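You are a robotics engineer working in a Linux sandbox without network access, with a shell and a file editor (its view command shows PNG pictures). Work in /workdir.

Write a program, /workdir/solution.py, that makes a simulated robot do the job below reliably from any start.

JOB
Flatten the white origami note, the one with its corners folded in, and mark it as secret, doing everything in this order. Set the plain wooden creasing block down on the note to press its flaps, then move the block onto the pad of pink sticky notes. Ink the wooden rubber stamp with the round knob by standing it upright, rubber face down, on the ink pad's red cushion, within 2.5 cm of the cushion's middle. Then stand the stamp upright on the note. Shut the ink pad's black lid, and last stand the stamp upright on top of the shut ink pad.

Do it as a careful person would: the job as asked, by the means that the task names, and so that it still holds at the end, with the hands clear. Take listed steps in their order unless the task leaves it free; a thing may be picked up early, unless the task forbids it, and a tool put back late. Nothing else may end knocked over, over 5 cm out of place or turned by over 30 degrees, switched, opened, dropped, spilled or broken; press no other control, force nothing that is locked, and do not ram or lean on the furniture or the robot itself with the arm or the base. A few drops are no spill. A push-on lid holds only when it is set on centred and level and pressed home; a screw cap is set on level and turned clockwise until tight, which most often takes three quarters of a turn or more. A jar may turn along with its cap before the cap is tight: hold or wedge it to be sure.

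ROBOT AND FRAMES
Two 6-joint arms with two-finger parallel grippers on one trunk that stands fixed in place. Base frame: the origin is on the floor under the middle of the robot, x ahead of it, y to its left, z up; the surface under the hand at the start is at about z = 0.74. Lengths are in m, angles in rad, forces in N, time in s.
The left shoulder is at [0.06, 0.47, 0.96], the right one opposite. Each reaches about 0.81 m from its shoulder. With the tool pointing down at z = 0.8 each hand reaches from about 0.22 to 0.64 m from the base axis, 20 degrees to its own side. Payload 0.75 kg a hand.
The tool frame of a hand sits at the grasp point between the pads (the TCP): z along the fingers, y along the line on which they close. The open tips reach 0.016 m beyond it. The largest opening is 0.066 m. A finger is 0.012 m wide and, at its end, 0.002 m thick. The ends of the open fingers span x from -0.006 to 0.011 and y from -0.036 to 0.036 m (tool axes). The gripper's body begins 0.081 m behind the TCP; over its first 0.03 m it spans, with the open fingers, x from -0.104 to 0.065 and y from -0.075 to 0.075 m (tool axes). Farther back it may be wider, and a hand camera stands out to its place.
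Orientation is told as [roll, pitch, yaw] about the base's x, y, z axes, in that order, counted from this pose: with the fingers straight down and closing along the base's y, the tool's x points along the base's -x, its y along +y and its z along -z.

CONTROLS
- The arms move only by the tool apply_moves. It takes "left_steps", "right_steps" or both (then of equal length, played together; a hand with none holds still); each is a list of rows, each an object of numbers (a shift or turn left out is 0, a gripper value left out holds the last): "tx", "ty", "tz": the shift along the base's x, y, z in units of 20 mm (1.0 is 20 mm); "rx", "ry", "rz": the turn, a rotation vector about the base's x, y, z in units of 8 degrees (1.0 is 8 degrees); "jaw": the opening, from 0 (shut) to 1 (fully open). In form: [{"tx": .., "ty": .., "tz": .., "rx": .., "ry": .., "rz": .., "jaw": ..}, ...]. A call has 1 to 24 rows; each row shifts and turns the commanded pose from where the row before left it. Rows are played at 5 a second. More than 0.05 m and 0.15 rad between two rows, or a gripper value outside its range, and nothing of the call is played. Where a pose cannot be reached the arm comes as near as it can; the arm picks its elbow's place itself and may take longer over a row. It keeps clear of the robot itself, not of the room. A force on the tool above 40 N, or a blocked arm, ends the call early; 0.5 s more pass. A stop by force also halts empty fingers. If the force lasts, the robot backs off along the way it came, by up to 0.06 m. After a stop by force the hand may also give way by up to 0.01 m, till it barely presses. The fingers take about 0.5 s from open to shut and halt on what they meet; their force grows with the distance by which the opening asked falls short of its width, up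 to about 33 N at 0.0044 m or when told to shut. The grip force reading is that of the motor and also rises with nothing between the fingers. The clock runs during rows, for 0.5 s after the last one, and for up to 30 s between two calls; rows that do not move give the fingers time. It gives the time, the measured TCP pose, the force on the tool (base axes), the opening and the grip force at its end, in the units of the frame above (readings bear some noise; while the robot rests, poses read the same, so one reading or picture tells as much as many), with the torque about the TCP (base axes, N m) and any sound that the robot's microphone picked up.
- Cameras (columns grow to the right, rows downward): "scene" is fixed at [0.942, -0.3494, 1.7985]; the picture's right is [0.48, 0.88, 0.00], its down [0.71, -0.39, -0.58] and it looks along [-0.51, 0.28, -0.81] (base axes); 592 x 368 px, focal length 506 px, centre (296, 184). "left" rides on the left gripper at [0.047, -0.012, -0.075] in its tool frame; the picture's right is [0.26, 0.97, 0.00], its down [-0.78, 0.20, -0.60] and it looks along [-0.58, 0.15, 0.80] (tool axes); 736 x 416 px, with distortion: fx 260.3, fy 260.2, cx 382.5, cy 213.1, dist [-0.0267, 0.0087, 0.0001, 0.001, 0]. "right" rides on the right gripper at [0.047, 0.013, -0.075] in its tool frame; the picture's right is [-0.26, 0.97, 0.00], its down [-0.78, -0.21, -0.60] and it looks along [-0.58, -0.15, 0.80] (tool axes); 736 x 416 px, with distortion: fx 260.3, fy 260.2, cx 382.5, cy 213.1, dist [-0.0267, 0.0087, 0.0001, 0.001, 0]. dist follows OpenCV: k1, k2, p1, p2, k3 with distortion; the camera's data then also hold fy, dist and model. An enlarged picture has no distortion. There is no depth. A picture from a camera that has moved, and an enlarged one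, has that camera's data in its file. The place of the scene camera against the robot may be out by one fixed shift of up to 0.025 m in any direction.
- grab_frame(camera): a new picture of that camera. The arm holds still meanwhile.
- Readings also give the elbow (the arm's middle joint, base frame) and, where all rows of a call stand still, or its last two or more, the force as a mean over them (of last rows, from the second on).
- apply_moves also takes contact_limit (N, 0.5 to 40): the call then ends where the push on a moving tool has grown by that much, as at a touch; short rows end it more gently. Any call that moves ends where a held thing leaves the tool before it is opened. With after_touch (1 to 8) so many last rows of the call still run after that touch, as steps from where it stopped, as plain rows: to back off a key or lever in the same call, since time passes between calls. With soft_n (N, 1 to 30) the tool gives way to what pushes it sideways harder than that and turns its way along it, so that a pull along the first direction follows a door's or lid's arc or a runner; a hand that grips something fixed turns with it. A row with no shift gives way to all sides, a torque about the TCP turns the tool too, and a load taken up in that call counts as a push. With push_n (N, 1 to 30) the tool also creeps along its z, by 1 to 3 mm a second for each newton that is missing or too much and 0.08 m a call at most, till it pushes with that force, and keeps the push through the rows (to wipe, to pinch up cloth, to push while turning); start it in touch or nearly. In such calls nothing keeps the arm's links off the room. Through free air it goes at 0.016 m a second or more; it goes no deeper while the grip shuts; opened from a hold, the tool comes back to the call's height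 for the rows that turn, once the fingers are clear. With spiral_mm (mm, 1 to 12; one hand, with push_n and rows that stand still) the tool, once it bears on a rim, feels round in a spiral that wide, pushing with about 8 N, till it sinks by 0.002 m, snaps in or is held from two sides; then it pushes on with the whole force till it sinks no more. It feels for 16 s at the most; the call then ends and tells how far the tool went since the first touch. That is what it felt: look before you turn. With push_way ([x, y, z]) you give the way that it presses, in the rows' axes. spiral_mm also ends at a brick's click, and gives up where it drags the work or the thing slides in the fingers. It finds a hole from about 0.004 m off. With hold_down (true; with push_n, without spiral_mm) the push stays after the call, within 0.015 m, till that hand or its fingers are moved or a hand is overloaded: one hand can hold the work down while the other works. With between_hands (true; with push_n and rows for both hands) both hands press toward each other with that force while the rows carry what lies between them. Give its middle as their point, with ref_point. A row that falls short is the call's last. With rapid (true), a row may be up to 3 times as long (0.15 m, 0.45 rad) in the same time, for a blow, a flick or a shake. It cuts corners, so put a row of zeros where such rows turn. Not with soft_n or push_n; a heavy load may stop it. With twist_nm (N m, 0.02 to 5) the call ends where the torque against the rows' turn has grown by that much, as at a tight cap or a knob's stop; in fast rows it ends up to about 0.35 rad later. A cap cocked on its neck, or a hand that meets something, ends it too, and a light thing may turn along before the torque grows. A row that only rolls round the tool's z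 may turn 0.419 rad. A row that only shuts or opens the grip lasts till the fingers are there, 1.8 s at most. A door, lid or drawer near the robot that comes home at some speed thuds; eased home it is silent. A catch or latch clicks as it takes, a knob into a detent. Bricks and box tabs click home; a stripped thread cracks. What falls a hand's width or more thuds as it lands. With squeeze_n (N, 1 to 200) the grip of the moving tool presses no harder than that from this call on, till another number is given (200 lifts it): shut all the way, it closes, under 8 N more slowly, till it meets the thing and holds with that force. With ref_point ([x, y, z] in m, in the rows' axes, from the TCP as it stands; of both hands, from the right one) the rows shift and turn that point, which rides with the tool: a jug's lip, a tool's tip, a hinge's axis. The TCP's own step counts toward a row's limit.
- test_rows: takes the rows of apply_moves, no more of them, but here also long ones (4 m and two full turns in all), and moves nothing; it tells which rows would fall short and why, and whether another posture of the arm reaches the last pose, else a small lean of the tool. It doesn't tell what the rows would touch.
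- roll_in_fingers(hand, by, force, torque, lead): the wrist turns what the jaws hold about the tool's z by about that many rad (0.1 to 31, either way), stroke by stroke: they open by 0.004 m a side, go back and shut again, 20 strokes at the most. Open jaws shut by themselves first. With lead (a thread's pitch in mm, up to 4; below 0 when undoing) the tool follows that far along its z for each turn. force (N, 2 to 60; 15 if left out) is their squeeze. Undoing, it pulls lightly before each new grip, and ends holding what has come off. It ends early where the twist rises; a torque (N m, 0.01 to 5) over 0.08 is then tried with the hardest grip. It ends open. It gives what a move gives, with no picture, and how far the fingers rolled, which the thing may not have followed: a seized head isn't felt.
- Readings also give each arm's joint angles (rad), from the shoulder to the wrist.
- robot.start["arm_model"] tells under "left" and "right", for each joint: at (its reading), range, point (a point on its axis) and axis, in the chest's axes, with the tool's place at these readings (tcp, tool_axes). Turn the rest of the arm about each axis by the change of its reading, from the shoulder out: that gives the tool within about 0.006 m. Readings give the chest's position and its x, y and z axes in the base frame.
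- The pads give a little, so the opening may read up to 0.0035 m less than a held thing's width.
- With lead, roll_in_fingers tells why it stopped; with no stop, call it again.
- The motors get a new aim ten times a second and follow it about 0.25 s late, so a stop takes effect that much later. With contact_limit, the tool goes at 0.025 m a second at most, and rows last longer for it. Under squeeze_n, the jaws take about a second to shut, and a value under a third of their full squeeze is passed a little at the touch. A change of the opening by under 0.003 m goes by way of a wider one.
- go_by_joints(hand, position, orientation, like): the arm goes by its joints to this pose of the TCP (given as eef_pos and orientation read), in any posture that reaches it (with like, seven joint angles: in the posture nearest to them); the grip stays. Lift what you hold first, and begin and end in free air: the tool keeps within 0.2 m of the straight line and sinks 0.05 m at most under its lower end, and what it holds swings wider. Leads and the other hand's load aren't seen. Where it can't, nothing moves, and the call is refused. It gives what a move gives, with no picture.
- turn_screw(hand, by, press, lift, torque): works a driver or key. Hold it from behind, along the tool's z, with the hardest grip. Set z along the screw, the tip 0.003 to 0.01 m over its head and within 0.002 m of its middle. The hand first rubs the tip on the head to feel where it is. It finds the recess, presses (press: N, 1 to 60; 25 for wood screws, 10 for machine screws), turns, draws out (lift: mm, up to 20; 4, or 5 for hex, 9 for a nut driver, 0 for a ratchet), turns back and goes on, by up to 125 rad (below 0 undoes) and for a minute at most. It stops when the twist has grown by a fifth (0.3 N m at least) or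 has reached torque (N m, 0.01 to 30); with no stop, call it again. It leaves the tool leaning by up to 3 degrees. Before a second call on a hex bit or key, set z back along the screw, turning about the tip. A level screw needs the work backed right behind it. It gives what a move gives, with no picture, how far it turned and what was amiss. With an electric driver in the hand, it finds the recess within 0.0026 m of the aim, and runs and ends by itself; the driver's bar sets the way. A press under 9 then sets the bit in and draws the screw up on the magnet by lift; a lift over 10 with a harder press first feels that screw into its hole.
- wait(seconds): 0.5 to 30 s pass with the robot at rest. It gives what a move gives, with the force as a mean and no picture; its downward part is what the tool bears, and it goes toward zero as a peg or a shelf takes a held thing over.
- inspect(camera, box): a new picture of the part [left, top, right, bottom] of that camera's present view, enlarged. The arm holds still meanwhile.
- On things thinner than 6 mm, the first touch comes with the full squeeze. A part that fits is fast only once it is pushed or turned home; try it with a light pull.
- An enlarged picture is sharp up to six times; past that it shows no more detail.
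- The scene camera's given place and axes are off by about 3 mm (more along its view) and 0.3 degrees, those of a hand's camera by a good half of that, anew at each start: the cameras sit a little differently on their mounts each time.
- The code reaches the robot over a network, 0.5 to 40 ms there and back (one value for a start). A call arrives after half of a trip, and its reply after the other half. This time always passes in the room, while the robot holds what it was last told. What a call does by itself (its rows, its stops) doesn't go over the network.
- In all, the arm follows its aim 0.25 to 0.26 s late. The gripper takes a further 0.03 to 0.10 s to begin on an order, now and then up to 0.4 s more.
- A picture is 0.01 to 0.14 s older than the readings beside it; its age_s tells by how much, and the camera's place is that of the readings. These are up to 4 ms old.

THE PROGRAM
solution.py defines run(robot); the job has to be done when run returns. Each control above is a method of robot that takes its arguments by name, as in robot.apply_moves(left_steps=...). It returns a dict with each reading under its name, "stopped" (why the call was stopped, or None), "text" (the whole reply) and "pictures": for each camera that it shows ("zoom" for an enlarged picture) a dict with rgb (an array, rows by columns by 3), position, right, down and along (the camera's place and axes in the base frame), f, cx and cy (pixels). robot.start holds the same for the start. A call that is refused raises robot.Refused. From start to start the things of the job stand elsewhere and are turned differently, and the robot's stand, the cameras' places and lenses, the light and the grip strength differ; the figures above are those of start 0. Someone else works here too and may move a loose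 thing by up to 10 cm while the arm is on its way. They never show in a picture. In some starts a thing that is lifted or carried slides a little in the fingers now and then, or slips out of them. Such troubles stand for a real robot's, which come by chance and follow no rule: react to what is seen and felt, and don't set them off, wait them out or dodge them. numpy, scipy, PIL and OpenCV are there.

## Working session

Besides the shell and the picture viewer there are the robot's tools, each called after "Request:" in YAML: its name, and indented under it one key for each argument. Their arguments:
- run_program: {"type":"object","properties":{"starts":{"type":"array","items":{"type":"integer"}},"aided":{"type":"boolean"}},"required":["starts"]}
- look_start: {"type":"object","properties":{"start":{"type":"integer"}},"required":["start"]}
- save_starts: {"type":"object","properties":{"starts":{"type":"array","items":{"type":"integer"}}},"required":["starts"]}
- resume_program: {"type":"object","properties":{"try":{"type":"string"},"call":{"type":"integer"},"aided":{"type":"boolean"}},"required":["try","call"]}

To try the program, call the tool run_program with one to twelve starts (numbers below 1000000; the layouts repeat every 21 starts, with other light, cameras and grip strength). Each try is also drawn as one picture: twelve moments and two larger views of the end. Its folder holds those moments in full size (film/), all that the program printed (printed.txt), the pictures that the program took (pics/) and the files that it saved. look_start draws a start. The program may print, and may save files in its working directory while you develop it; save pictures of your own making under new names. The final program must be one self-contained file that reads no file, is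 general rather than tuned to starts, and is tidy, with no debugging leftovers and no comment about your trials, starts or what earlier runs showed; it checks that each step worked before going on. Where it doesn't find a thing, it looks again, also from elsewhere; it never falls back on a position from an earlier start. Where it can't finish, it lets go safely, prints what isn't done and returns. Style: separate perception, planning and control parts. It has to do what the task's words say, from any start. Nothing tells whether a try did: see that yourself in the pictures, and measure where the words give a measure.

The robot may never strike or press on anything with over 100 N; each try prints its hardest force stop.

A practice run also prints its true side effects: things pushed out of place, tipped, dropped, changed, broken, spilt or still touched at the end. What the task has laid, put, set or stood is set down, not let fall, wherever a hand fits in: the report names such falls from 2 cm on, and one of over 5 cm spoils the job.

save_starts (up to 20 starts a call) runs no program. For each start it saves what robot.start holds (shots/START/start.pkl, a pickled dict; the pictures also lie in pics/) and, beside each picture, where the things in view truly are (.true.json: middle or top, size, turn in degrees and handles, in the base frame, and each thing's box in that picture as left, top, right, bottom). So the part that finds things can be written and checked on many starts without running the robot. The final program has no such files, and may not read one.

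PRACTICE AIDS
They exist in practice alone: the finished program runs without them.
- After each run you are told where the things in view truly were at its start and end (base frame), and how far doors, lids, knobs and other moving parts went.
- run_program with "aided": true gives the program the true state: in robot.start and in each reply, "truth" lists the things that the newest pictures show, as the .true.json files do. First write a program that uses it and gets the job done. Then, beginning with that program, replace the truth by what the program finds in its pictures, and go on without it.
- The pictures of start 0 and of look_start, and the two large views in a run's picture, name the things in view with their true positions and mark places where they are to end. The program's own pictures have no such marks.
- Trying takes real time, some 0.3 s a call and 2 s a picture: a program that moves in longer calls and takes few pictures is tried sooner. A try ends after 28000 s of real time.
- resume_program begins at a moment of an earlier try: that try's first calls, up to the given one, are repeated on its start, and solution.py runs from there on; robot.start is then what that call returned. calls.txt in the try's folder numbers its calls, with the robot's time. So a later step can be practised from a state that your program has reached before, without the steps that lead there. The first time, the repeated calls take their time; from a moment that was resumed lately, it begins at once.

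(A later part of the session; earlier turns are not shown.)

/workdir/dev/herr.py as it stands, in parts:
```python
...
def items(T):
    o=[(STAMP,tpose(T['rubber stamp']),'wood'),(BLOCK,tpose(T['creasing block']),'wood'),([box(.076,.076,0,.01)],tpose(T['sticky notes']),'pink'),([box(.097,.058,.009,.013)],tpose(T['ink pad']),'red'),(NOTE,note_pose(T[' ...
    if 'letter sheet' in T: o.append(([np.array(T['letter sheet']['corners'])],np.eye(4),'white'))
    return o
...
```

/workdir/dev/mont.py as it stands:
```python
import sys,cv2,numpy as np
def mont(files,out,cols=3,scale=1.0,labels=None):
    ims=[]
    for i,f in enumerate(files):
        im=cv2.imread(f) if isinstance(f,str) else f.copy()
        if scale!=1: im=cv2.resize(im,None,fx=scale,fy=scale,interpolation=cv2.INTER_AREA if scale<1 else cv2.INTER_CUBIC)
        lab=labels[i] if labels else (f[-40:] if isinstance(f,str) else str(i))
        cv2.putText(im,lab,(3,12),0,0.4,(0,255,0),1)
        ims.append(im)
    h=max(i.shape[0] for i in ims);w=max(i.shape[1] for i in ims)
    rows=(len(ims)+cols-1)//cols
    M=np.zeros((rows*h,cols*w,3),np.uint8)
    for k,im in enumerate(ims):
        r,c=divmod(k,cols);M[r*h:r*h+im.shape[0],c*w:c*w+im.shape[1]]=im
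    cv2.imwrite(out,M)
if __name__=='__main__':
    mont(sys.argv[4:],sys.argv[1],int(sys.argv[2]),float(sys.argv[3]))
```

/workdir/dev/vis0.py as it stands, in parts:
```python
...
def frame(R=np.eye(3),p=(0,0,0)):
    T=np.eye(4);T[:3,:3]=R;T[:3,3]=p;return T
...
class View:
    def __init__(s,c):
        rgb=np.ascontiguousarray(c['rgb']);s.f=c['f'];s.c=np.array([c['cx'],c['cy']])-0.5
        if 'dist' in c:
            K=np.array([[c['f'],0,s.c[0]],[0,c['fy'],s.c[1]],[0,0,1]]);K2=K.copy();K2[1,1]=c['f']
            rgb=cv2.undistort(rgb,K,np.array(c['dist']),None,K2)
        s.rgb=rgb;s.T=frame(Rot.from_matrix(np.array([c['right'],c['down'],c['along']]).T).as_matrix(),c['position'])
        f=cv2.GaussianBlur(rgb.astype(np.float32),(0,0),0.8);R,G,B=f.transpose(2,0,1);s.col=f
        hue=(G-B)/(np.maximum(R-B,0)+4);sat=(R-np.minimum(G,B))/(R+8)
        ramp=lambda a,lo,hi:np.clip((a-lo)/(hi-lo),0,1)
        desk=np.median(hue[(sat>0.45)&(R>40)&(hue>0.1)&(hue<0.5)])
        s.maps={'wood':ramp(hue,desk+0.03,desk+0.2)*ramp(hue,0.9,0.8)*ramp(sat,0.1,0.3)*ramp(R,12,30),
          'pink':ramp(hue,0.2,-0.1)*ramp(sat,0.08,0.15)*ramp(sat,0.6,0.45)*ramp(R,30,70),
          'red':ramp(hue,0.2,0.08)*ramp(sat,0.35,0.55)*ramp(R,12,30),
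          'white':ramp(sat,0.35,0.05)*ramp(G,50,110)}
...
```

```bash
cd /workdir; df -h . | tail -1; mkdir -p src; cat > src/a_geometry.py <<'E'
"""Press the origami note flat, stamp it and put block and stamp away.

Parts: geometry and shapes, kinematics, perception, planning, control, and the job itself.
Poses are 4 x 4 matrices in the base frame; lengths are in m, angles in rad.
"""
from dataclasses import dataclass, field
from functools import cached_property, lru_cache
from itertools import product

import cv2
import numpy as np
from numpy.linalg import inv, norm
from scipy.optimize import least_squares
from scipy.spatial import ConvexHull
from scipy.spatial.transform import Rotation

BLOCK, STAMP, NOTE, STICKY, PAD = "creasing block", "rubber stamp", "folded note", "sticky notes", "ink pad"
THINGS = (NOTE, PAD, STICKY, STAMP, BLOCK)
DESK_Z = 0.74
WORK_AREA = ((0.17, 0.76), (-0.52, 0.40))
DEG = np.pi / 180
X, Y, Z = 0, 1, 2


class Setback(Exception):
    """A step went wrong in a way that a fresh look and another attempt may mend."""


class Impossible(Exception):
    """The job cannot be finished."""


# ======================================================================================
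# Geometry and shapes
# ======================================================================================

def turn(axis, angle):
    """Pose (or stack of poses) turned about a coordinate axis."""
    angle = np.asarray(angle, float)
    pose = np.broadcast_to(np.eye(4), angle.shape + (4, 4)).copy()
    i, j = (axis + 1) % 3, (axis + 2) % 3
    pose[..., i, i] = pose[..., j, j] = np.cos(angle)
    pose[..., j, i] = np.sin(angle)
    pose[..., i, j] = -np.sin(angle)
    return pose


def shift(x, y, z):
    pose = np.eye(4)
    pose[:3, 3] = x, y, z
    return pose


def twist(step):
    """Pose from three shifts and a rotation vector."""
    pose = shift(*step[:3])
    pose[:3, :3] = cv2.Rodrigues(np.array(step[3:], float))[0]
    return pose


def carry(pose, points):
    """Points given in a pose's frame, in the outer frame."""
    return np.asarray(points) @ pose[:3, :3].T + pose[:3, 3]


def turn_between(start, end):
    return Rotation.from_matrix(end[:3, :3] @ start[:3, :3].T).as_rotvec()


def gap(first, second):
    """Level distance between two poses."""
    return norm(first[:2, 3] - second[:2, 3])


def lean(pose):
    """Angle between a pose's z and the vertical."""
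    return np.arccos(np.clip(pose[..., 2, 2], -1, 1))


def spun(pose, angle):
    """A pose turned about the vertical through its origin."""
    middle = shift(*pose[:3, 3])
    return middle @ turn(Z, angle) @ inv(middle) @ pose


def ramp(value, zero, one):
    return np.clip((value - zero) / (one - zero), 0, 1)


class Convex:
    """A convex solid, as corners and bounding planes."""

    def __init__(self, corners, planes=None):
        self.corners = np.asarray(corners, float)
        if planes is None:
            planes = np.unique(ConvexHull(self.corners).equations.round(6), axis=0)
        self.planes = planes
        self.middle = (self.corners.min(0) + self.corners.max(0)) / 2
        self.radius = norm(self.corners - self.middle, axis=1).max()

    def moved(self, pose):
        return Convex(carry(pose, self.corners), self.planes @ inv(pose))

    def grown(self, margin):
        solid = Convex(self.corners, self.planes - [0, 0, 0, margin])
        solid.radius += 2 * margin
        return solid

    def distance(self, points):
        """Lower bound of each point's distance; negative inside."""
        return (points @ self.planes[:, :3].T + self.planes[:, 3]).max(-1)

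    def hides(self, eye, points):
        """Whether the solid lies between the eye and each point."""
        at_eye = self.planes[:, :3] @ eye + self.planes[:, 3]
        fall = at_eye - (points @ self.planes[:, :3].T + self.planes[:, 3]) + 1e-12
        crossing = at_eye / fall
        enter = np.where(fall > 0, crossing, 0).max(1)
        leave = np.where(fall < 0, crossing, 1).min(1)
        return np.maximum(enter, 0) < np.minimum(leave, 0.9995)

    def skin(self, spacing):
        """Points spread over the surface, corners included."""
        points = []
        for triangle in self.corners[ConvexHull(self.corners).simplices]:
            n = int(np.ceil(2 * norm(triangle - np.roll(triangle, 1, 0), axis=1).max() / spacing))
            shares = [(i, j, n - i - j) for i in range(n + 1) for j in range(n + 1 - i)]
            points.append(np.array(shares) @ triangle / n)
        points = np.vstack(points)
        _, kept = np.unique(np.round(points / spacing), axis=0, return_index=True)
        return np.vstack([self.corners, points[kept]])


def box(xs, ys, zs):
    return Convex(list(product(xs, ys, zs)))


def slab(length, width, bottom, top):
    return box((-length / 2, length / 2), (-width / 2, width / 2), (bottom, top))


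def lathe(profile, sides=16):
    """Solid of revolution about z from (radius, height) pairs."""
    angles = np.arange(sides) * 2 * np.pi / sides
    return Convex([(r * np.cos(a), r * np.sin(a), z) for r, z in profile for a in angles])


# A shape is a list of (colour, solids) layers, with its origin in the middle of its underside.
KNOB_HEIGHT = 0.0575
STICKY_TOP, CUSHION_TOP, LID_TOP, NOTE_TOP = 0.010, 0.013, 0.016, 0.001
HINGE = shift(0, 0.037, 0.008)
LID_OPEN = 100 * DEG
POT_RADIUS, POT_HEIGHT, PENCIL_HEIGHT = 0.03, 0.095, 0.175

BLOCK_SECTION = ((-0.017, 0), (0.017, 0), (0.017, 0.021), (0.014, 0.024), (-0.0055, 0.024), (-0.008, 0.0215))
KNOB_PROFILE = ((0.007, 0.035), (0.0133, 0.05), (0.0149, 0.055), (0.0149, 0.06), (0.0133, 0.065),
                (0.0095, 0.07), (0.003, 0.074))
NOTE_HALF = ((0.1397, -0.054, 0), (0.1397, 0, 0), (0.1397, -0.001, 0.009), (0.0317, 0.108, 0))
SHAPES = {
    BLOCK: [("wood", [Convex([(x, y, z) for x in (-0.0425, 0.0425) for y, z in BLOCK_SECTION])])],
    STAMP: [("wood", [slab(0.059, 0.0275, 0.003, 0.016), lathe(((0.009, 0.016), (0.007, 0.035))),
                      lathe(KNOB_PROFILE)])],
    STICKY: [("pink", [slab(0.076, 0.076, 0, STICKY_TOP)])],
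    NOTE: [("white", [Convex([(side * x, y, z) for side in (-1, 1) for x, y, z in NOTE_HALF])])],
}
LID = slab(0.112, 0.075, 0.008, LID_TOP)
PLATFORM = box((-0.2, 0.172), (-0.62, 0.62), (0.77, 0.832))


def lid_pose(angle):
    """Where the shut lid's frame goes, in the pad's frame, when the lid is opened by an angle."""
    return HINGE @ turn(X, -angle) @ inv(HINGE)


@lru_cache(maxsize=None)
def pad_shape(lid_angle):
    opened = lid_pose(lid_angle)
    return [("black", [slab(0.11, 0.072, 0, 0.008), LID.moved(opened)]),
            ("red", [slab(0.097, 0.058, 0.009, CUSHION_TOP)]),
            ("red", [slab(0.06, 0.02, LID_TOP + 0.0002, LID_TOP + 0.0004).moved(opened)])]


def solids_of(shape, pose):
    return [solid.moved(pose) for _, solids in shape for solid in solids]


FULL_OPENING = 0.066
TIP_REACH = 0.016
FINGER_SECTIONS = ((TIP_REACH, -0.006, 0.006, 0.003), (-0.045, -0.02, 0.02, 0.036), (-0.081, -0.02, 0.02, 0.034))
HAND_BODY = [box((-0.03, 0.03), (-0.075, 0.075), (-0.112, -0.081)),
             box((-0.104, -0.03), (-0.024, 0.024), (-0.145, -0.081)),
             box((-0.035, 0.035), (-0.035, 0.035), (-0.22, -0.112))]
HAND_CAMERA = box((0.03, 0.065), (-0.03, 0.03), (-0.105, -0.066))


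@lru_cache(maxsize=None)
def fingers(opening_mm):
    """The two fingers in the tool frame."""
    return [Convex([(x, side * (opening_mm / 2000 + y), z) for z, low, high, thickness in FINGER_SECTIONS
                    for x in (low, high) for y in (0, thickness)]) for side in (-1, 1)]


@dataclass
class World:
    """What is known about the desk."""
    poses: dict = field(default_factory=dict)
    lid_angle: float = LID_OPEN
    clutter: list = field(default_factory=list)

    def shape(self, name):
        return pad_shape(self.lid_angle) if name == PAD else SHAPES[name]

    def solids(self, without=()):
        things = [solid for name, pose in self.poses.items() if name not in without
                  for solid in solids_of(self.shape(name), pose)]
        return things + self.clutter + [PLATFORM]

    def support(self, point):
        """The thing (None: the desk) that bears what stands over a point, and the height of its top."""
        pad_top = CUSHION_TOP if self.lid_angle > 0 else LID_TOP
        for name, top in ((PAD, pad_top), (STICKY, STICKY_TOP), (NOTE, NOTE_TOP)):
            if name in self.poses:
                x, y, _ = carry(inv(self.poses[name]), point)
                if self.shape(name)[0][1][0].distance(np.array([x, y, 0])) < 1e-5:
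                    return name, DESK_Z + top
        return None, DESK_Z


# ======================================================================================
# Kinematics
# ======================================================================================

TOOL_DOWN = np.diag([-1.0, 1.0, -1.0, 1.0])
FLANGE = turn(Y, -np.pi / 2) @ TOOL_DOWN
MOVING_JOINTS = [0, 1, 3, 4, 5, 6]


class Chain:
    """One arm's links. A posture holds waist, shoulder, elbow, forearm roll, wrist bend and wrist roll."""

    def __init__(self, model, chest):
        point, axis, tcp = np.array(model["point"]), np.array(model["axis"]), np.array(model["tcp"])
        upper, fore, hand = point[3] - point[1], point[5] - point[3], tcp - point[5]
        self.shoulder = point[1] + chest
        self.upper, self.fore, self.hand = norm(upper), norm(fore), norm(hand)
        self.signs = np.sign([axis[0, Z], 1, 1, axis[4] @ fore, 1, axis[6] @ hand])
        self.crank = np.arctan2(upper @ np.cross(axis[1], [0, 0, 1]), upper[Z]) - model["at"][1]
        self.limits = np.sort(np.array(model["range"])[MOVING_JOINTS] * self.signs[:, None], axis=1)

    def posture(self, readings):
        return np.array(readings)[MOVING_JOINTS] * self.signs

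    def links(self, posture):
        """Poses of the upper arm (along its z), the forearm (along its x) and the tool."""
        q = np.moveaxis(np.asarray(posture), -1, 0)
        upper = shift(*self.shoulder) @ turn(Z, q[0]) @ turn(Y, q[1] + self.crank)
        fore = upper @ shift(0, 0, self.upper) @ turn(Y, q[2] - self.crank - np.pi / 2)
        wrist = fore @ shift(self.fore, 0, 0) @ turn(X, q[3]) @ turn(Y, q[4]) @ turn(X, q[5])
        return upper, fore, wrist @ shift(self.hand, 0, 0) @ FLANGE

    def tool(self, posture):
        return self.links(posture)[2]

    def wrist(self, tool):
        """The wrist's centre, counted from the shoulder."""
        return tool[..., :3, 3] - self.hand * tool[..., :3, Z] - self.shoulder

    def solve(self, tool):
        """The posture, elbow up and wrist bent forward, that comes nearest to a tool pose."""
        x, y, z = np.moveaxis(self.wrist(tool), -1, 0)
        span = np.clip(np.sqrt(x * x + y * y + z * z), 0.05, self.upper + self.fore - 0.004)
        at_shoulder = np.arccos((self.upper ** 2 + span ** 2 - self.fore ** 2) / (2 * self.upper * span))
        at_elbow = np.arccos((self.upper ** 2 + self.fore ** 2 - span ** 2) / (2 * self.upper * self.fore))
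        waist = np.arctan2(y, x)
        shoulder = np.arctan2(np.hypot(x, y), z) - at_shoulder - self.crank
        elbow = np.pi - at_elbow + self.crank
        rest = turn(Y, np.pi / 2 - shoulder - elbow) @ turn(Z, -waist) @ tool @ FLANGE.T
        return np.stack([waist, shoulder, elbow, np.arctan2(rest[..., 1, 0], -rest[..., 2, 0]),
                         np.arccos(np.clip(rest[..., 0, 0], -1, 1)),
                         np.arctan2(rest[..., 0, 1], rest[..., 0, 2])], axis=-1)

    def solids(self, posture, opening):
        """Fingers, hand and arm links as solids."""
        upper, fore, tool = self.links(posture)
        thick = (-0.035, 0.035)
        return ([solid.moved(tool) for solid in fingers(round(opening * 1000)) + HAND_BODY]
                + [box(thick, thick, (-0.1, self.upper + 0.03)).moved(upper),
                   box((-0.03, self.fore + 0.02), thick, thick).moved(fore)])
E
cat > src/b_perception.py <<'E'


# ======================================================================================
# Perception
# ======================================================================================

EDGE_DIRECTIONS = 8
FINEST_SCALE = 1700  # pixels per metre at which outlines are fitted, at most
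RESTING = (0.02, 0.02, 1e-4, 1e-4, 1e-4, 0.3)  # spread allowed to a pose: three shifts, three turns
NEAR_HAND = (0.01, 0.01, 0.002, 0.01, 0.01, 0.2)
LOOSE = (0.01, 0.01, 0.01, 0.15, 0.15, 0.15)


class View:
    """A picture without distortion, with its camera's pose (x right, y down, z along the view)."""

    def __init__(self, rgb, focal, centre, pose, robot_parts):
        self.rgb, self.focal, self.centre, self.pose, self.robot_parts = rgb, focal, centre, pose, robot_parts
        self.size = np.array(rgb.shape[1::-1])
        self._reduced = {}

    @classmethod
    def from_picture(cls, picture, robot_parts):
        rgb = np.ascontiguousarray(picture["rgb"], dtype=np.uint8)
        focal, (cx, cy) = picture["f"], (picture["cx"] - 0.5, picture["cy"] - 0.5)
        if picture.get("dist") is not None:
            lens = np.array([[focal, 0, cx], [0, picture.get("fy", focal), cy], [0, 0, 1]])
            ideal = np.array([[focal, 0, cx], [0, focal, cy], [0, 0, 1]])
            rgb = cv2.undistort(rgb, lens, np.array(picture["dist"], float), None, ideal)
        pose = shift(*picture["position"])
        axes = np.array([picture["right"], picture["down"], picture["along"]]).T
        pose[:3, :3] = Rotation.from_matrix(axes).as_matrix()
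        return cls(rgb, focal, np.array([cx, cy]), pose, robot_parts)

    @property
    def eye(self):
        return self.pose[:3, 3]

    def local(self, points):
        return (points - self.eye) @ self.pose[:3, :3]

    def project(self, points):
        local = self.local(points)
        return local[..., :2] / np.maximum(local[..., 2:], 0.005) * self.focal + self.centre

    def frames(self, points, border=3):
        """Whether each point falls within the picture."""
        pixels = self.project(points)
        return ((pixels > border) & (pixels < self.size - 1 - border)).all(-1) & (self.local(points)[..., Z] > 0.02)

    def shows(self, points, solids):
        """Whether each point is in the picture and hidden neither by the robot nor by the solids."""
        shown = self.frames(points)
        if len(points):
            rays = (points - self.eye) / norm(points - self.eye, axis=1, keepdims=True)
            for solid in self.robot_parts + solids:
                offset = solid.middle - self.eye
                if offset @ offset - max((rays @ offset).max(), 0) ** 2 < solid.radius ** 2:
                    shown &= ~solid.hides(self.eye, points)
        return shown

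    def on_level(self, pixel, height):
        ray = self.pose[:3, :3] @ np.append((pixel - self.centre) / self.focal, 1)
        return self.eye + ray * (height - self.eye[Z]) / min(ray[Z], -0.02)

    def scale(self, point):
        """Pixels per metre at a point."""
        return self.focal / max(self.local(point)[Z], 0.08)

    def suited_to(self, point):
        """This view, reduced if it shows the point in more detail than is of use."""
        factor = int(np.ceil(self.scale(point) / FINEST_SCALE))
        if factor == 1:
            return self
        if factor not in self._reduced:
            width, height = self.size // factor
            rgb = cv2.resize(self.rgb[:height * factor, :width * factor].astype(np.float32), (width, height),
                             interpolation=cv2.INTER_AREA)
            self._reduced[factor] = View(rgb, self.focal / factor, (self.centre + 0.5) / factor - 0.5, None, None)
        view = self._reduced[factor]
        view.pose, view.robot_parts = self.pose, self.robot_parts
        return view

    @cached_property
    def smooth(self):
        return cv2.GaussianBlur(self.rgb.astype(np.float32), (0, 0), 0.8)

    @cached_property
    def colours(self):
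        """For each colour, how well each pixel fits it (0 to 1). Hue is used as glare leaves it unchanged."""
        red, green, blue = cv2.split(self.smooth)
        hue = (green - blue) / (np.maximum(red - np.minimum(green, blue), 0) + 4)
        depth = (red - np.minimum(green, blue)) / (red + 8)
        on_desk = (depth > 0.4) & (red > 40) & (hue > 0.15) & (hue < 0.4)
        desk_hue = float(np.clip(np.median(hue[on_desk]), 0.22, 0.35)) if on_desk.mean() > 0.05 else 0.29
        lit = ramp(red, 10, 25)
        return {
            "wood": ramp(hue, desk_hue + 0.02, desk_hue + 0.17) * ramp(hue, 0.82, 0.7) * ramp(depth, 0.05, 0.2) * lit,
            "pink": ramp(hue, 0.2, 0) * ramp(depth, 0.07, 0.15) * ramp(depth, 0.58, 0.45) * ramp(red, 30, 60),
            "red": ramp(hue, 0.18, 0.07) * ramp(depth, 0.3, 0.5) * lit,
            "white": ramp(depth, 0.25, 0.03) * ramp(green, 70, 140),
            "black": ramp(red - blue, 24, 7) * ramp(green, 110, 50),
            "desk": ramp(abs(hue - desk_hue), 0.16, 0.1) * ramp(depth, 0.1, 0.2) * lit,
        }

    @cached_property
    def edges(self):
        """Strength of the colour edge across each of several directions."""
        shade = np.log(self.smooth + 12)
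        dx, dy = cv2.Sobel(shade, -1, 1, 0, scale=0.125), cv2.Sobel(shade, -1, 0, 1, scale=0.125)
        angles = np.arange(EDGE_DIRECTIONS, dtype=np.float32) * np.float32(np.pi / EDGE_DIRECTIONS)
        across = np.array([norm(np.cos(a) * dx + np.sin(a) * dy, axis=2) for a in angles])
        strength = np.maximum(across - np.roll(across, EDGE_DIRECTIONS // 2, 0) - 0.01, 0)
        return strength / (strength + 0.06)

    def colour_at(self, colour, pixels):
        pixels = pixels.astype(np.float32)
        return cv2.remap(self.colours[colour], pixels, None, cv2.INTER_LINEAR, borderMode=cv2.BORDER_REPLICATE)

    def edge_at(self, normals, pixels):
        """Edge strength across each normal, at the row of pixels that belongs to it."""
        direction = np.round(np.arctan2(normals[:, Y], normals[:, X]) / np.pi * EDGE_DIRECTIONS) % EDGE_DIRECTIONS
        pixels = np.clip(pixels, 0, self.size - 1).astype(np.float32)
        pixels[..., Y] += direction[:, None] * self.size[Y]
        return cv2.remap(self.edges.reshape(-1, self.size[X]), pixels, None, cv2.INTER_LINEAR)


@dataclass
class Sighting:
    pose: np.ndarray
    support: float  # share of the outline in view that lies on edges
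    fill: float  # how well the colour inside the outline fits
    shown: float  # share of the outline that is in view

    @property
    def score(self):
        return self.support * ramp(self.fill, 0.1, 0.4) * ramp(self.shown, 0.15, 0.4) + 0.1 * self.fill * self.shown

    @property
    def sure(self):
        return self.score > 0.75


@dataclass
class Matches:
    """Outline points (in the shape's frame) with the edges found for them."""
    points: np.ndarray
    normals: np.ndarray
    targets: np.ndarray
    weights: np.ndarray
    fill: float
    shown: float

    def misses(self, view, pose):
        return ((self.targets - view.project(carry(pose, self.points))) * self.normals).sum(1)

    def support(self, view, pose):
        if len(self.points) < 8:
            return 0.0
        return float(np.mean(ramp(abs(self.misses(view, pose)), 2.2, 1.2) * self.weights))


def outline(view, shape, pose, count=90):
    """For each layer of a shape: its colour, points of its outline, and their outward normals in the picture."""
    eye = carry(inv(pose), view.eye)
    rims = []
    for _, solids in shape:
        rims.append([])
        for solid in solids:
            pixels = view.project(carry(pose, solid.corners))
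            order = cv2.convexHull(pixels.astype(np.float32), returnPoints=False)[:, 0]
            order = np.append(order, order[0])
            sides = np.diff(pixels[order], axis=0)
            lengths = norm(sides, axis=1) + 1e-9
            normals = sides[:, ::-1] * [1, -1] / lengths[:, None]
            corners = solid.corners[order]
            walk = np.append(0, np.cumsum(np.minimum(norm(np.diff(corners, axis=0), axis=1),
                                                     lengths / view.scale(carry(pose, solid.middle)))))
            rims[-1].append((corners, walk, normals, (normals * pixels[order[:-1]]).sum(1)))
    spacing = sum(rim[1][-1] for layer in rims for rim in layer) / count
    layers = []
    for (colour, solids), layer in zip(shape, rims):
        found = []
        for corners, walk, normals, _ in layer:
            marks = np.arange(spacing / 2, walk[-1], spacing)
            points = np.column_stack([np.interp(marks, walk, column) for column in corners.T])
            outward = normals[np.searchsorted(walk, marks) - 1]
            beside = view.project(carry(pose, points)) + 1.5 * outward
            free = np.all([(beside @ other.T - offsets).max(1) > 0 for _, _, other, offsets in layer], axis=0)
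            found.append(np.hstack([points, outward])[free])
        found = np.vstack(found)
        for other in (solid for _, others in shape if others is not solids for solid in others):
            found = found[~other.hides(eye, found[:, :3])]
        if len(found):
            layers.append((colour, found[:, :3], found[:, 3:]))
    return layers


def match_edges(view, shape, pose, solids, reach, count=120):
    """Seek, within so many pixels across the outline, the edge at which the shape's colour ends."""
    offsets = np.arange(-reach - 3, reach + 3.1, 0.5)
    rows, fills, total = [np.zeros((0, 8))], [np.zeros(1)], 1
    for colour, points, normals in outline(view, shape, pose, count):
        total += len(points)
        shown = view.shows(carry(pose, points), solids)
        if not shown.any():
            continue
        points, normals = points[shown], normals[shown]
        lines = view.project(carry(pose, points))[:, None] + normals[:, None] * offsets[:, None]
        means = cv2.blur(view.colour_at(colour, lines), (5, 1))
        inside, outside, lines = means[:, 2:-10], means[:, 10:-2], lines[:, 6:-6]
        evidence = inside - outside + view.edge_at(normals, lines)
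        best = np.arange(len(points)), np.argmax(evidence - 0.25 * (offsets[6:-6] / reach) ** 2, axis=1)
        rows.append(np.column_stack([points, normals, lines[best], ramp(evidence[best], 0.2, 0.5)]))
        fills.append(inside[:, inside.shape[1] // 2 - 1])
    rows = np.vstack(rows)
    return Matches(rows[:, :3], rows[:, 3:5], rows[:, 5:7], rows[:, 7], float(np.concatenate(fills).mean()),
                   len(rows) / total)


def refine(view, shape, pose, solids, spread, anchor=None, reaches=(7, 5, 4, 3, 3), count=120):
    """Pull a shape's outline on to the picture's edges. The pose may change by `spread` in the anchor's frame."""
    anchor = shift(*pose[:3, 3]) if anchor is None else anchor
    from_anchor, step = inv(anchor) @ pose, np.zeros(6)
    stiffness = np.diag(4 / np.square(spread))
    for reach in reaches:
        matches = match_edges(view, shape, pose, solids, reach, count)
        if len(matches.points) < 8:
            return Sighting(pose, 0, 0, matches.shown)
        for _ in range(2):
            points = carry(pose, matches.points)
            local = view.local(points)
            along = -(matches.normals * local[:, :2]).sum(1) / local[:, Z]
            pull = np.column_stack([matches.normals, along]) * view.focal / local[:, 2:]
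            pull = pull @ view.pose[:3, :3].T @ anchor[:3, :3]
            slopes = np.hstack([pull, np.cross(carry(inv(anchor), points) - step[:3], pull)])
            misses = matches.misses(view, pose)
            weighted = slopes.T * matches.weights / (1 + (3 * misses / reach) ** 2)
            step += np.linalg.solve(weighted @ slopes + stiffness, weighted @ misses - stiffness @ step)
            pose = anchor @ twist(step) @ from_anchor
    matches = match_edges(view, shape, pose, solids, 4, count)
    return Sighting(pose, matches.support(view, pose), matches.fill, matches.shown)


def slide_outline(view, shape, pose, radius, count=60):
    """Slide an outline over the picture by up to so many pixels; gives the best score and its shift."""
    stride = max(1.5, radius / 16)
    steps = np.arange(-(radius // stride), radius // stride + 1) * stride
    shifts = np.array(np.meshgrid(steps, steps), np.float32).reshape(2, -1).T
    scores, total = np.zeros(len(shifts)), 1
    for colour, points, normals in outline(view, shape, pose, count):
        total += len(points)
        pixels = view.project(carry(pose, points)).astype(np.float32)[:, None] + shifts
        probe = (normals[:, None] * (stride + 0.5)).astype(np.float32)
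        inside = view.colour_at(colour, pixels - probe)
        evidence = inside - view.colour_at(colour, pixels + probe) + view.edge_at(normals, pixels) * (0.4 + 0.4 * inside)
        scores += evidence.sum(0)
    return scores.max() / total, shifts[scores.argmax()]


def best_resting_fit(view, guesses, solids, radius, spread, keep=3):
    """The best fit near any of the guesses, each a shape and a pose that may be off by `radius` on its level."""
    view = view.suited_to(guesses[0][1][:3, 3])
    ranked = []
    for shape, pose in guesses:
        origin = pose[:3, 3]
        score, pixels = slide_outline(view, shape, pose, radius * view.scale(origin))
        moved = view.on_level(view.project(origin) + pixels, origin[Z]) - origin
        ranked.append((score, shape, shift(*moved) @ pose))
    ranked.sort(key=lambda entry: -entry[0])
    return max((refine(view, shape, pose, solids, spread) for _, shape, pose in ranked[:keep]),
               key=lambda sighting: sighting.score)


def track(view, world, name, spread=RESTING, pose=None):
    """Look for a thing close to where it is thought to be."""
    pose = world.poses[name] if pose is None else pose
    shape, solids = world.shape(name), world.solids(without=(name, NOTE))
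    unmoved = refine(view.suited_to(pose[:3, 3]), shape, pose, solids, spread)
    if unmoved.score > 0.92:
        return unmoved
    guesses = [(shape, spun(pose, angle * DEG)) for angle in (0, -10, 10, -20, 20)]
    return max(unmoved, best_resting_fit(view, guesses, solids, 0.02, spread, keep=2), key=lambda s: s.score)


def resting_poses(name, toppled):
    """The ways in which a thing lies on a level surface at the origin."""
    if not toppled:
        return [np.eye(4)]
    if name == STAMP:
        tips = [turn(X, 89 * DEG), turn(Y, 110 * DEG)]
    else:
        tips = [turn(X, -90 * DEG), turn(X, 67 * DEG), turn(X, np.pi)]
    poses = []
    for tip in tips:
        corners = np.vstack([solid.corners for solid in solids_of(SHAPES[name], tip)])
        x, y, _ = (corners.min(0) + corners.max(0)) / 2
        poses.append(shift(-x, -y, -corners[:, Z].min()) @ tip)
    return poses


def work_grid(spacing, height):
    xs, ys = (np.arange(low, high, spacing) for low, high in WORK_AREA)
    return np.stack(np.broadcast_arrays(xs[:, None], ys, height), axis=-1)


# For each thing: telling colour, width of its patch, how far the patch may lie from the origin, step of turn.
SEARCH = {NOTE: ("white", 0.09, 0.07, 6), PAD: ("red", 0.04, 0.07, 12), STICKY: ("pink", 0.05, 0.04, 12),
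          STAMP: ("wood", 0.03, 0.035, 15), BLOCK: ("wood", 0.03, 0.035, 12)}
SYMMETRY = {STICKY: 90, STAMP: 180}


def colour_patches(view, world, name, count=5):
    """Places in the work area where the view shows a patch of a thing's colour."""
    colour, width, radius, _ = SEARCH[name]
    spacing = 0.004
    grid = work_grid(spacing, DESK_Z + 0.012)
    heat = cv2.GaussianBlur(view.colour_at(colour, view.project(grid)) * view.frames(grid), (0, 0), width / spacing / 3)
    places = []
    while len(places) < count and heat.max() > 0.15:
        place = grid[np.unravel_index(heat.argmax(), heat.shape)]
        heat[norm(grid - place, axis=2) < 1.3 * radius] = 0
        places.append(shift(place[X], place[Y], world.support(place)[1] if name in (STAMP, BLOCK) else DESK_Z))
    return places


def search_at(view, world, name, place, spread=RESTING, toppled=False):
    """Look for a thing, turned any way, around a place."""
    _, _, radius, step = SEARCH[name]
    angles = np.arange(0, 360 if toppled else SYMMETRY.get(name, 360), step) * DEG
    guesses = [(world.shape(name), shift(*place[:3, 3]) @ turn(Z, angle) @ rest)
               for angle in angles for rest in resting_poses(name, toppled)]
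    found = best_resting_fit(view, guesses, world.solids(without=(name, NOTE)), radius, spread)
    return track(view, world, name, spread, found.pose) if 0.4 < found.score < 0.92 else found


def search(view, world, name, spread=RESTING, toppled=False):
    """Sightings of a thing anywhere in the work area, the likeliest first."""
    found = []
    for place in colour_patches(view, world, name):
        found.append(search_at(view, world, name, place, spread, toppled))
        if found[-1].score > 0.97 and name not in (STAMP, BLOCK):
            break
    return sorted(found, key=lambda sighting: -sighting.score)
E
cat > dev/common.py <<'E'
import glob,json,pickle,sys,types,time
import numpy as np,cv2
sys.path.insert(0,'/workdir/dev')
from mont import mont
S=types.ModuleType('sol');sys.modules['sol']=S
for f in sorted(glob.glob('/workdir/src/*.py')): exec(compile(open(f).read(),f,'exec'),S.__dict__)
from sol import *
np.set_printoptions(precision=2,suppress=True,linewidth=220)
def true_pose(t):
    if 'own_corners' in t:
        oc=np.array(t['own_corners']);x=oc[2]-oc[3];yaw=np.arctan2(x[1],x[0]);m=(oc[2]+oc[3])/2
        if (np.array(t['centre'])-m)@turn(Z,yaw)[:3,1]<0: yaw+=np.pi
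        return shift(m[0],m[1],0.74)@turn(Z,yaw)@shift(0,.001,0)
    return shift(t['centre'][0],t['centre'][1],t['foot_top_z'][0])@turn(Z,t['yaw']*DEG)
def shot(s):
    st=pickle.load(open(f'/workdir/shots/{s}/start.pkl','rb'));T={}
    for c in ['scene','left','right']:
        for t in json.load(open(f'/workdir/shots/{s}/pics/000_{c}.true.json'))['things']: T.setdefault(t['name'],t)
    return st,T
def chains(st): return {h:Chain(st['arm_model'][h],np.array(st['chest position'])) for h in('left','right')}
def parts(C,r,m=0.012): return [x.grown(m) for h in C for x in C[h].solids(C[h].posture(r[h+'_joint angles']),r[h+'_opening'])]
def bgr(v,g=0.7): return (255*(v.rgb[...,::-1]/255.)**g).astype(np.uint8).copy()
def draw(im,v,shape,pose,col=(0,255,0),k=1,solids=None,n=120):
    for _,P,N in outline(v,shape,pose,n):
        W=carry(pose,P);sh=v.shows(W,solids) if solids is not None else v.frames(W)
        for u in v.project(W[sh]): cv2.circle(im,tuple(np.round((u+.5)*k-.5).astype(int)),1,col,-1)
def yawerr(a,b,sym=360): return (np.degrees(turn_between(b,a)[2])+sym/2)%sym-sym/2
E
cat > dev/t_scene.py <<'E'
from common import *
for s in map(int,sys.argv[1:]):
    st,T=shot(s);v=View.from_picture(st['pictures']['scene'],parts(chains(st),st));w=World();o=[];t0=time.time()
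    for n in THINGS:
        F=search(v,w,n);tp=true_pose(T[n])
        ok=[i for i,f in enumerate(F) if gap(f.pose,tp)<0.025]
        bad=max([f.score for f in F if gap(f.pose,tp)>=0.025]+[0])
        if ok:
            f=F[ok[0]];w.poses[n]=f.pose;o.append(f"{n[-5:]} #{ok[0]} {f.score:.2f}({f.support:.2f},{f.fill:.2f},{f.shown:.2f})/{bad:.2f} y{yawerr(f.pose,tp,SYMMETRY.get(n,360)):.0f}")
        else: o.append(f'{n[-5:]} MISS /{bad:.2f}')
    print(s,' | '.join(o),f'{time.time()-t0:.1f}s',flush=True)
E
python3 dev/t_scene.py $(seq 0 39)
```

```text
/dev/vda        252G  1.7G   80G   3% /
0  note #0 1.07(0.99,0.94,0.82)/0.63 y-0 | k pad #0 0.99(0.91,0.75,0.99)/0.00 y-1 | notes #0 1.10(1.00,0.99,0.99)/0.00 y1 | stamp #0 1.06(0.97,0.95,0.99)/0.69 y-3 | block #0 1.09(1.00,0.95,0.99)/0.91 y1 1.3s
1  note #0 0.95(0.87,0.80,0.99)/0.68 y-0 | k pad #0 0.91(0.83,0.74,0.99)/0.33 y-4 | notes #0 1.08(0.99,0.99,0.99)/0.00 y1 | stamp #0 1.08(0.99,0.94,0.99)/0.73 y1 | block #2 0.78(0.73,0.52,0.99)/0.92 y-3 2.8s
2  note #0 1.06(0.99,0.89,0.78)/0.00 y0 | k pad #0 0.89(0.83,0.58,0.99)/0.26 y-0 | notes #0 1.10(1.00,0.99,0.99)/0.00 y0 | stamp #0 0.94(0.87,0.79,0.99)/0.78 y5 | block #0 1.00(0.93,0.70,0.99)/0.67 y0 1.7s
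3  note #0 1.09(1.00,0.98,0.99)/0.61 y0 | k pad #0 1.00(0.91,0.85,0.99)/0.00 y0 | notes #0 1.08(1.00,0.97,0.85)/0.00 y-1 | stamp #0 1.08(0.98,0.97,0.99)/0.75 y1 | block #0 1.06(0.96,0.96,0.99)/0.67 y0 1.9s
4  note #0 1.06(1.00,0.97,0.60)/0.00 y-0 | k pad #0 0.94(0.88,0.68,0.99)/0.00 y0 | notes #0 1.10(1.00,0.99,0.99)/0.00 y-0 | stamp #0 1.01(0.92,0.93,0.99)/0.87 y3 | block #0 0.91(0.84,0.72,0.88)/0.90 y0 1.3s
5  note #0 0.93(0.87,0.88,0.66)/0.41 y0 | k pad #0 1.04(0.96,0.84,0.99)/0.00 y1 | notes #0 1.10(1.00,0.99,0.99)/0.00 y1 | stamp #0 0.86(0.79,0.69,0.99)/0.54 y0 | block #0 1.00(0.94,0.58,0.99)/0.14 y-1 2.5s
6  note #0 1.05(0.96,0.93,0.99)/0.00 y-0 | k pad #0 0.92(0.85,0.72,0.99)/0.64 y-1 | notes #0 1.10(1.00,0.97,0.99)/0.00 y1 | stamp #0 1.01(0.92,0.89,0.99)/0.64 y-3 | block #0 1.02(0.93,0.86,0.99)/0.79 y-1 2.1s
7  note #0 1.08(0.99,0.96,0.88)/0.00 y-1 | k pad #0 1.01(0.93,0.87,0.94)/0.00 y-2 | notes #0 1.00(0.92,0.93,0.78)/0.00 y-0 | stamp #0 1.05(0.97,0.87,0.84)/0.51 y-1 | block #0 1.05(0.96,0.94,0.99)/0.57 y0 1.6s
8  note #0 1.03(0.94,0.92,0.99)/0.00 y-0 | k pad #0 0.92(0.84,0.78,0.99)/0.43 y0 | notes #0 1.10(1.00,0.99,0.99)/0.00 y-1 | stamp MISS /0.40 | block MISS /0.88 1.5s
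9  note #0 0.96(0.97,0.82,0.39)/0.89 y0 | k pad #0 0.93(0.86,0.71,0.99)/0.00 y0 | notes #0 1.10(1.00,0.99,0.99)/0.00 y-1 | stamp #0 0.80(0.72,0.72,0.99)/0.74 y9 | block #2 0.91(0.83,0.78,0.99)/0.92 y-1 2.4s
10  note #0 0.97(0.89,0.88,0.99)/0.54 y-1 | k pad #0 0.96(0.89,0.75,0.99)/0.61 y-3 | notes #0 1.06(0.99,0.88,0.84)/0.00 y2 | stamp #0 1.01(0.93,0.76,0.99)/0.65 y-2 | block #0 1.06(0.97,0.89,0.99)/0.77 y-0 2.3s
11  note #0 0.95(0.88,0.72,0.99)/0.32 y-0 | k pad #0 1.03(0.94,0.89,0.92)/0.00 y1 | notes #0 1.09(0.99,0.97,0.99)/0.00 y-1 | stamp #0 0.91(0.85,0.62,0.99)/0.66 y-1 | block #0 0.96(0.89,0.78,0.99)/0.61 y-2 2.1s
12  note #0 0.95(0.87,0.85,0.99)/0.68 y0 | k pad #0 0.88(0.83,0.50,0.99)/0.19 y1 | notes #0 1.08(0.99,0.84,0.99)/0.00 y-0 | stamp #0 0.85(0.78,0.68,0.99)/0.70 y3 | block #0 1.01(0.94,0.72,0.99)/0.65 y1 2.9s
13  note #0 0.99(0.94,0.93,0.61)/0.82 y0 | k pad #0 0.96(0.88,0.81,0.99)/0.00 y1 | notes #0 1.08(0.98,0.98,0.99)/0.00 y-1 | stamp #0 0.99(0.91,0.88,0.99)/0.67 y-2 | block #0 1.04(0.95,0.93,0.99)/0.85 y-1 2.1s
14  note #0 0.98(0.90,0.83,0.99)/0.62 y0 | k pad #0 0.90(0.83,0.76,0.99)/0.49 y-1 | notes #0 1.10(1.00,0.99,0.99)/0.00 y-0 | stamp #0 1.03(0.95,0.80,0.99)/0.69 y-0 | block #0 1.01(0.93,0.81,0.99)/0.66 y-1 2.8s
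15  note #0 1.04(0.95,0.94,0.99)/0.00 y-0 | k pad #0 0.89(0.85,0.45,0.99)/0.22 y0 | notes #0 1.09(1.00,0.98,0.99)/0.00 y0 | stamp #0 0.93(0.85,0.81,0.99)/0.65 y3 | block #0 0.88(0.81,0.70,0.99)/0.86 y1 1.6s
16  note #0 0.99(0.90,0.88,0.99)/0.00 y0 | k pad #0 1.01(0.92,0.90,0.99)/0.00 y2 | notes #0 0.97(0.88,0.87,0.99)/0.00 y0 | stamp #0 1.02(0.96,0.81,0.73)/0.72 y1 | block #0 0.97(0.90,0.82,0.81)/0.70 y1 1.7s
17  note #0 1.09(0.99,0.96,0.99)/0.64 y-0 | k pad #0 1.07(0.98,0.85,0.99)/0.00 y-1 | notes #0 1.10(1.00,0.99,0.99)/0.00 y-0 | stamp #0 1.05(0.96,0.94,0.99)/0.72 y1 | block #0 1.05(0.96,0.92,0.99)/0.93 y-1 2.3s
18  note #0 1.04(0.96,0.87,0.99)/0.61 y0 | k pad #0 1.07(0.99,0.88,0.99)/0.00 y-1 | notes #0 1.10(1.00,0.98,0.99)/0.00 y-0 | stamp #0 1.02(0.93,0.91,0.99)/0.73 y0 | block #0 0.97(0.88,0.88,0.99)/0.94 y-1 1.2s
19  note #0 1.02(0.95,0.94,0.74)/0.62 y-0 | k pad #0 1.02(0.95,0.77,0.99)/0.00 y1 | notes #0 1.09(1.00,0.98,0.92)/0.00 y0 | stamp #0 1.05(0.96,0.92,0.99)/0.72 y-1 | block #0 1.07(0.98,0.91,0.99)/0.96 y-1 1.6s
20  note #0 0.99(0.90,0.87,0.99)/0.64 y1 | k pad #0 0.91(0.85,0.59,0.99)/0.30 y-0 | notes #0 1.09(1.00,0.99,0.99)/0.00 y0 | stamp #0 1.08(0.99,0.88,0.99)/0.72 y-0 | block #1 0.89(0.82,0.69,0.99)/0.97 y-0 3.2s
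21  note #0 1.03(0.93,0.93,0.99)/0.00 y-0 | k pad #0 0.98(0.90,0.81,0.99)/0.00 y-0 | notes #0 1.10(1.00,0.99,0.99)/0.00 y-0 | stamp #0 1.00(0.91,0.91,0.99)/0.54 y-2 | block #0 1.07(0.98,0.93,0.99)/0.74 y-0 1.9s
22  note #0 0.97(0.88,0.90,0.99)/0.00 y0 | k pad #0 0.82(0.75,0.69,0.99)/0.64 y-0 | notes #0 1.01(0.92,0.94,0.99)/0.00 y0 | stamp #1 0.75(0.69,0.63,0.99)/0.77 y8 | block #0 1.03(0.96,0.69,0.99)/0.37 y1 2.2s
23  note #0 1.02(0.94,0.94,0.87)/0.00 y0 | k pad #0 0.89(0.83,0.57,0.99)/0.24 y-1 | notes #0 1.10(1.00,0.99,0.99)/0.00 y-0 | stamp #0 0.70(0.64,0.60,0.99)/0.69 y4 | block #0 0.95(0.89,0.61,0.99)/0.68 y-0 2.1s
24  note #0 0.91(0.83,0.79,0.99)/0.60 y-0 | k pad #0 0.92(0.84,0.85,0.99)/0.61 y-1 | notes #0 0.72(0.66,0.78,0.82)/0.00 y1 | stamp #0 1.07(1.00,0.90,0.82)/0.70 y-2 | block #0 1.04(0.96,0.75,0.99)/0.96 y0 3.1s
25  note #0 0.82(1.00,0.97,0.35)/0.69 y-0 | k pad #0 0.91(0.86,0.55,0.99)/0.27 y-0 | notes #0 1.10(1.00,0.99,0.99)/0.00 y-0 | stamp #1 0.88(0.81,0.76,0.99)/0.95 y7 | block #0 0.97(0.91,0.62,0.99)/0.67 y0 2.8s
26  note #0 0.93(0.86,0.73,0.99)/0.10 y-0 | k pad #0 0.97(0.90,0.75,0.99)/0.00 y1 | notes #0 1.05(0.95,0.94,0.99)/0.00 y-0 | stamp #0 0.99(0.92,0.71,0.99)/0.61 y-1 | block #0 0.93(0.87,0.59,0.99)/0.51 y-1 1.9s
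27  note #0 1.06(0.97,0.93,0.99)/0.56 y0 | k pad #0 0.85(0.79,0.66,0.99)/0.61 y-1 | notes #0 1.09(1.00,0.98,0.99)/0.00 y1 | stamp #0 0.97(0.89,0.76,0.99)/0.65 y-3 | block #1 0.99(0.90,0.89,0.99)/1.03 y-1 2.4s
28  note #0 1.03(0.94,0.88,0.94)/0.61 y0 | k pad #0 0.99(0.90,0.86,0.99)/0.00 y0 | notes #0 1.04(0.99,0.97,0.46)/0.00 y-1 | stamp #0 1.08(0.99,0.94,0.99)/0.70 y-0 | block #0 1.09(1.00,0.97,0.99)/0.72 y0 1.9s
29  note #0 1.05(0.96,0.94,0.99)/0.60 y-0 | k pad #0 1.02(0.94,0.84,0.99)/0.00 y1 | notes #0 1.10(1.00,0.98,0.99)/0.00 y-1 | stamp #0 1.06(0.97,0.90,0.99)/0.73 y1 | block #0 1.08(0.99,0.94,0.99)/0.92 y-1 1.4s
30  note #0 0.98(0.90,0.78,0.99)/0.59 y-0 | k pad #0 1.03(0.95,0.79,0.99)/0.00 y-1 | notes #0 1.10(1.00,0.99,0.99)/0.00 y-0 | stamp #0 1.05(0.96,0.88,0.99)/0.66 y1 | block #0 1.00(0.91,0.83,0.99)/0.96 y0 1.7s
31  note #0 0.96(0.88,0.86,0.97)/0.68 y0 | k pad #0 0.87(0.83,0.46,0.99)/0.30 y-1 | notes #0 1.10(1.00,0.98,0.99)/0.00 y0 | stamp #0 1.05(0.97,0.81,0.99)/0.61 y1 | block #0 1.07(0.99,0.86,0.99)/0.66 y-1 2.3s
32  note #0 0.98(0.90,0.87,0.93)/0.00 y0 | k pad #0 0.97(0.89,0.77,0.96)/0.57 y1 | notes #0 1.10(1.00,0.99,0.99)/0.00 y-0 | stamp #0 1.04(0.95,0.89,0.99)/0.66 y-1 | block #0 1.01(0.93,0.80,0.99)/0.63 y0 2.0s
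33  note #0 1.04(0.94,0.94,0.99)/0.62 y-0 | k pad #0 0.98(0.91,0.79,0.99)/0.33 y0 | notes #0 1.06(1.00,0.98,0.57)/0.00 y-1 | stamp #0 1.05(0.95,0.94,0.99)/0.72 y1 | block #0 1.08(0.99,0.96,0.99)/0.98 y-0 1.2s
34  note #0 0.94(0.86,0.79,0.99)/0.61 y-0 | k pad #0 1.04(0.96,0.82,0.99)/0.00 y-1 | notes #0 1.10(1.00,0.98,0.99)/0.00 y0 | stamp #0 1.00(0.92,0.83,0.99)/0.61 y-1 | block #0 0.98(0.90,0.73,0.99)/0.96 y-1 1.7s
35  note #0 1.05(0.97,0.93,0.82)/0.00 y0 | k pad #0 0.98(0.90,0.81,0.99)/0.00 y1 | notes #0 1.03(0.93,0.96,0.99)/0.00 y-1 | stamp #0 0.82(0.77,0.51,0.99)/0.59 y15 | block MISS /0.94 1.1s
36  note #0 1.08(0.99,0.92,0.96)/0.76 y0 | k pad #0 0.94(0.87,0.74,0.99)/0.29 y1 | notes #0 1.10(1.00,0.99,0.99)/0.00 y0 | stamp #0 1.04(1.00,0.94,0.40)/0.66 y-1 | block #0 1.10(1.00,0.98,0.99)/0.79 y0 1.4s
37  note #0 1.05(0.98,0.95,0.79)/0.00 y0 | k pad #0 1.04(0.95,0.88,0.99)/0.00 y1 | notes #0 1.10(1.00,0.99,0.99)/0.00 y0 | stamp #0 0.98(0.91,0.73,0.99)/0.85 y2 | block #0 1.05(0.98,0.73,0.99)/0.77 y0 2.1s
38  note #0 0.99(0.90,0.91,0.99)/0.00 y-0 | k pad #0 0.72(0.66,0.60,0.99)/0.21 y0 | notes #0 1.10(1.00,0.99,0.99)/0.00 y-0 | stamp #0 0.80(0.75,0.47,0.99)/0.54 y-1 | block #0 1.07(0.99,0.77,0.99)/0.62 y2 3.1s
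39  note #0 1.03(0.93,0.92,0.99)/0.00 y0 | k pad #0 0.95(0.88,0.78,0.83)/0.31 y-1 | notes #0 1.10(1.00,0.98,0.99)/0.00 y0 | stamp #0 1.01(0.92,0.87,0.99)/0.73 y-2 | block #0 1.03(0.95,0.83,0.99)/0.68 y1 1.6s
```

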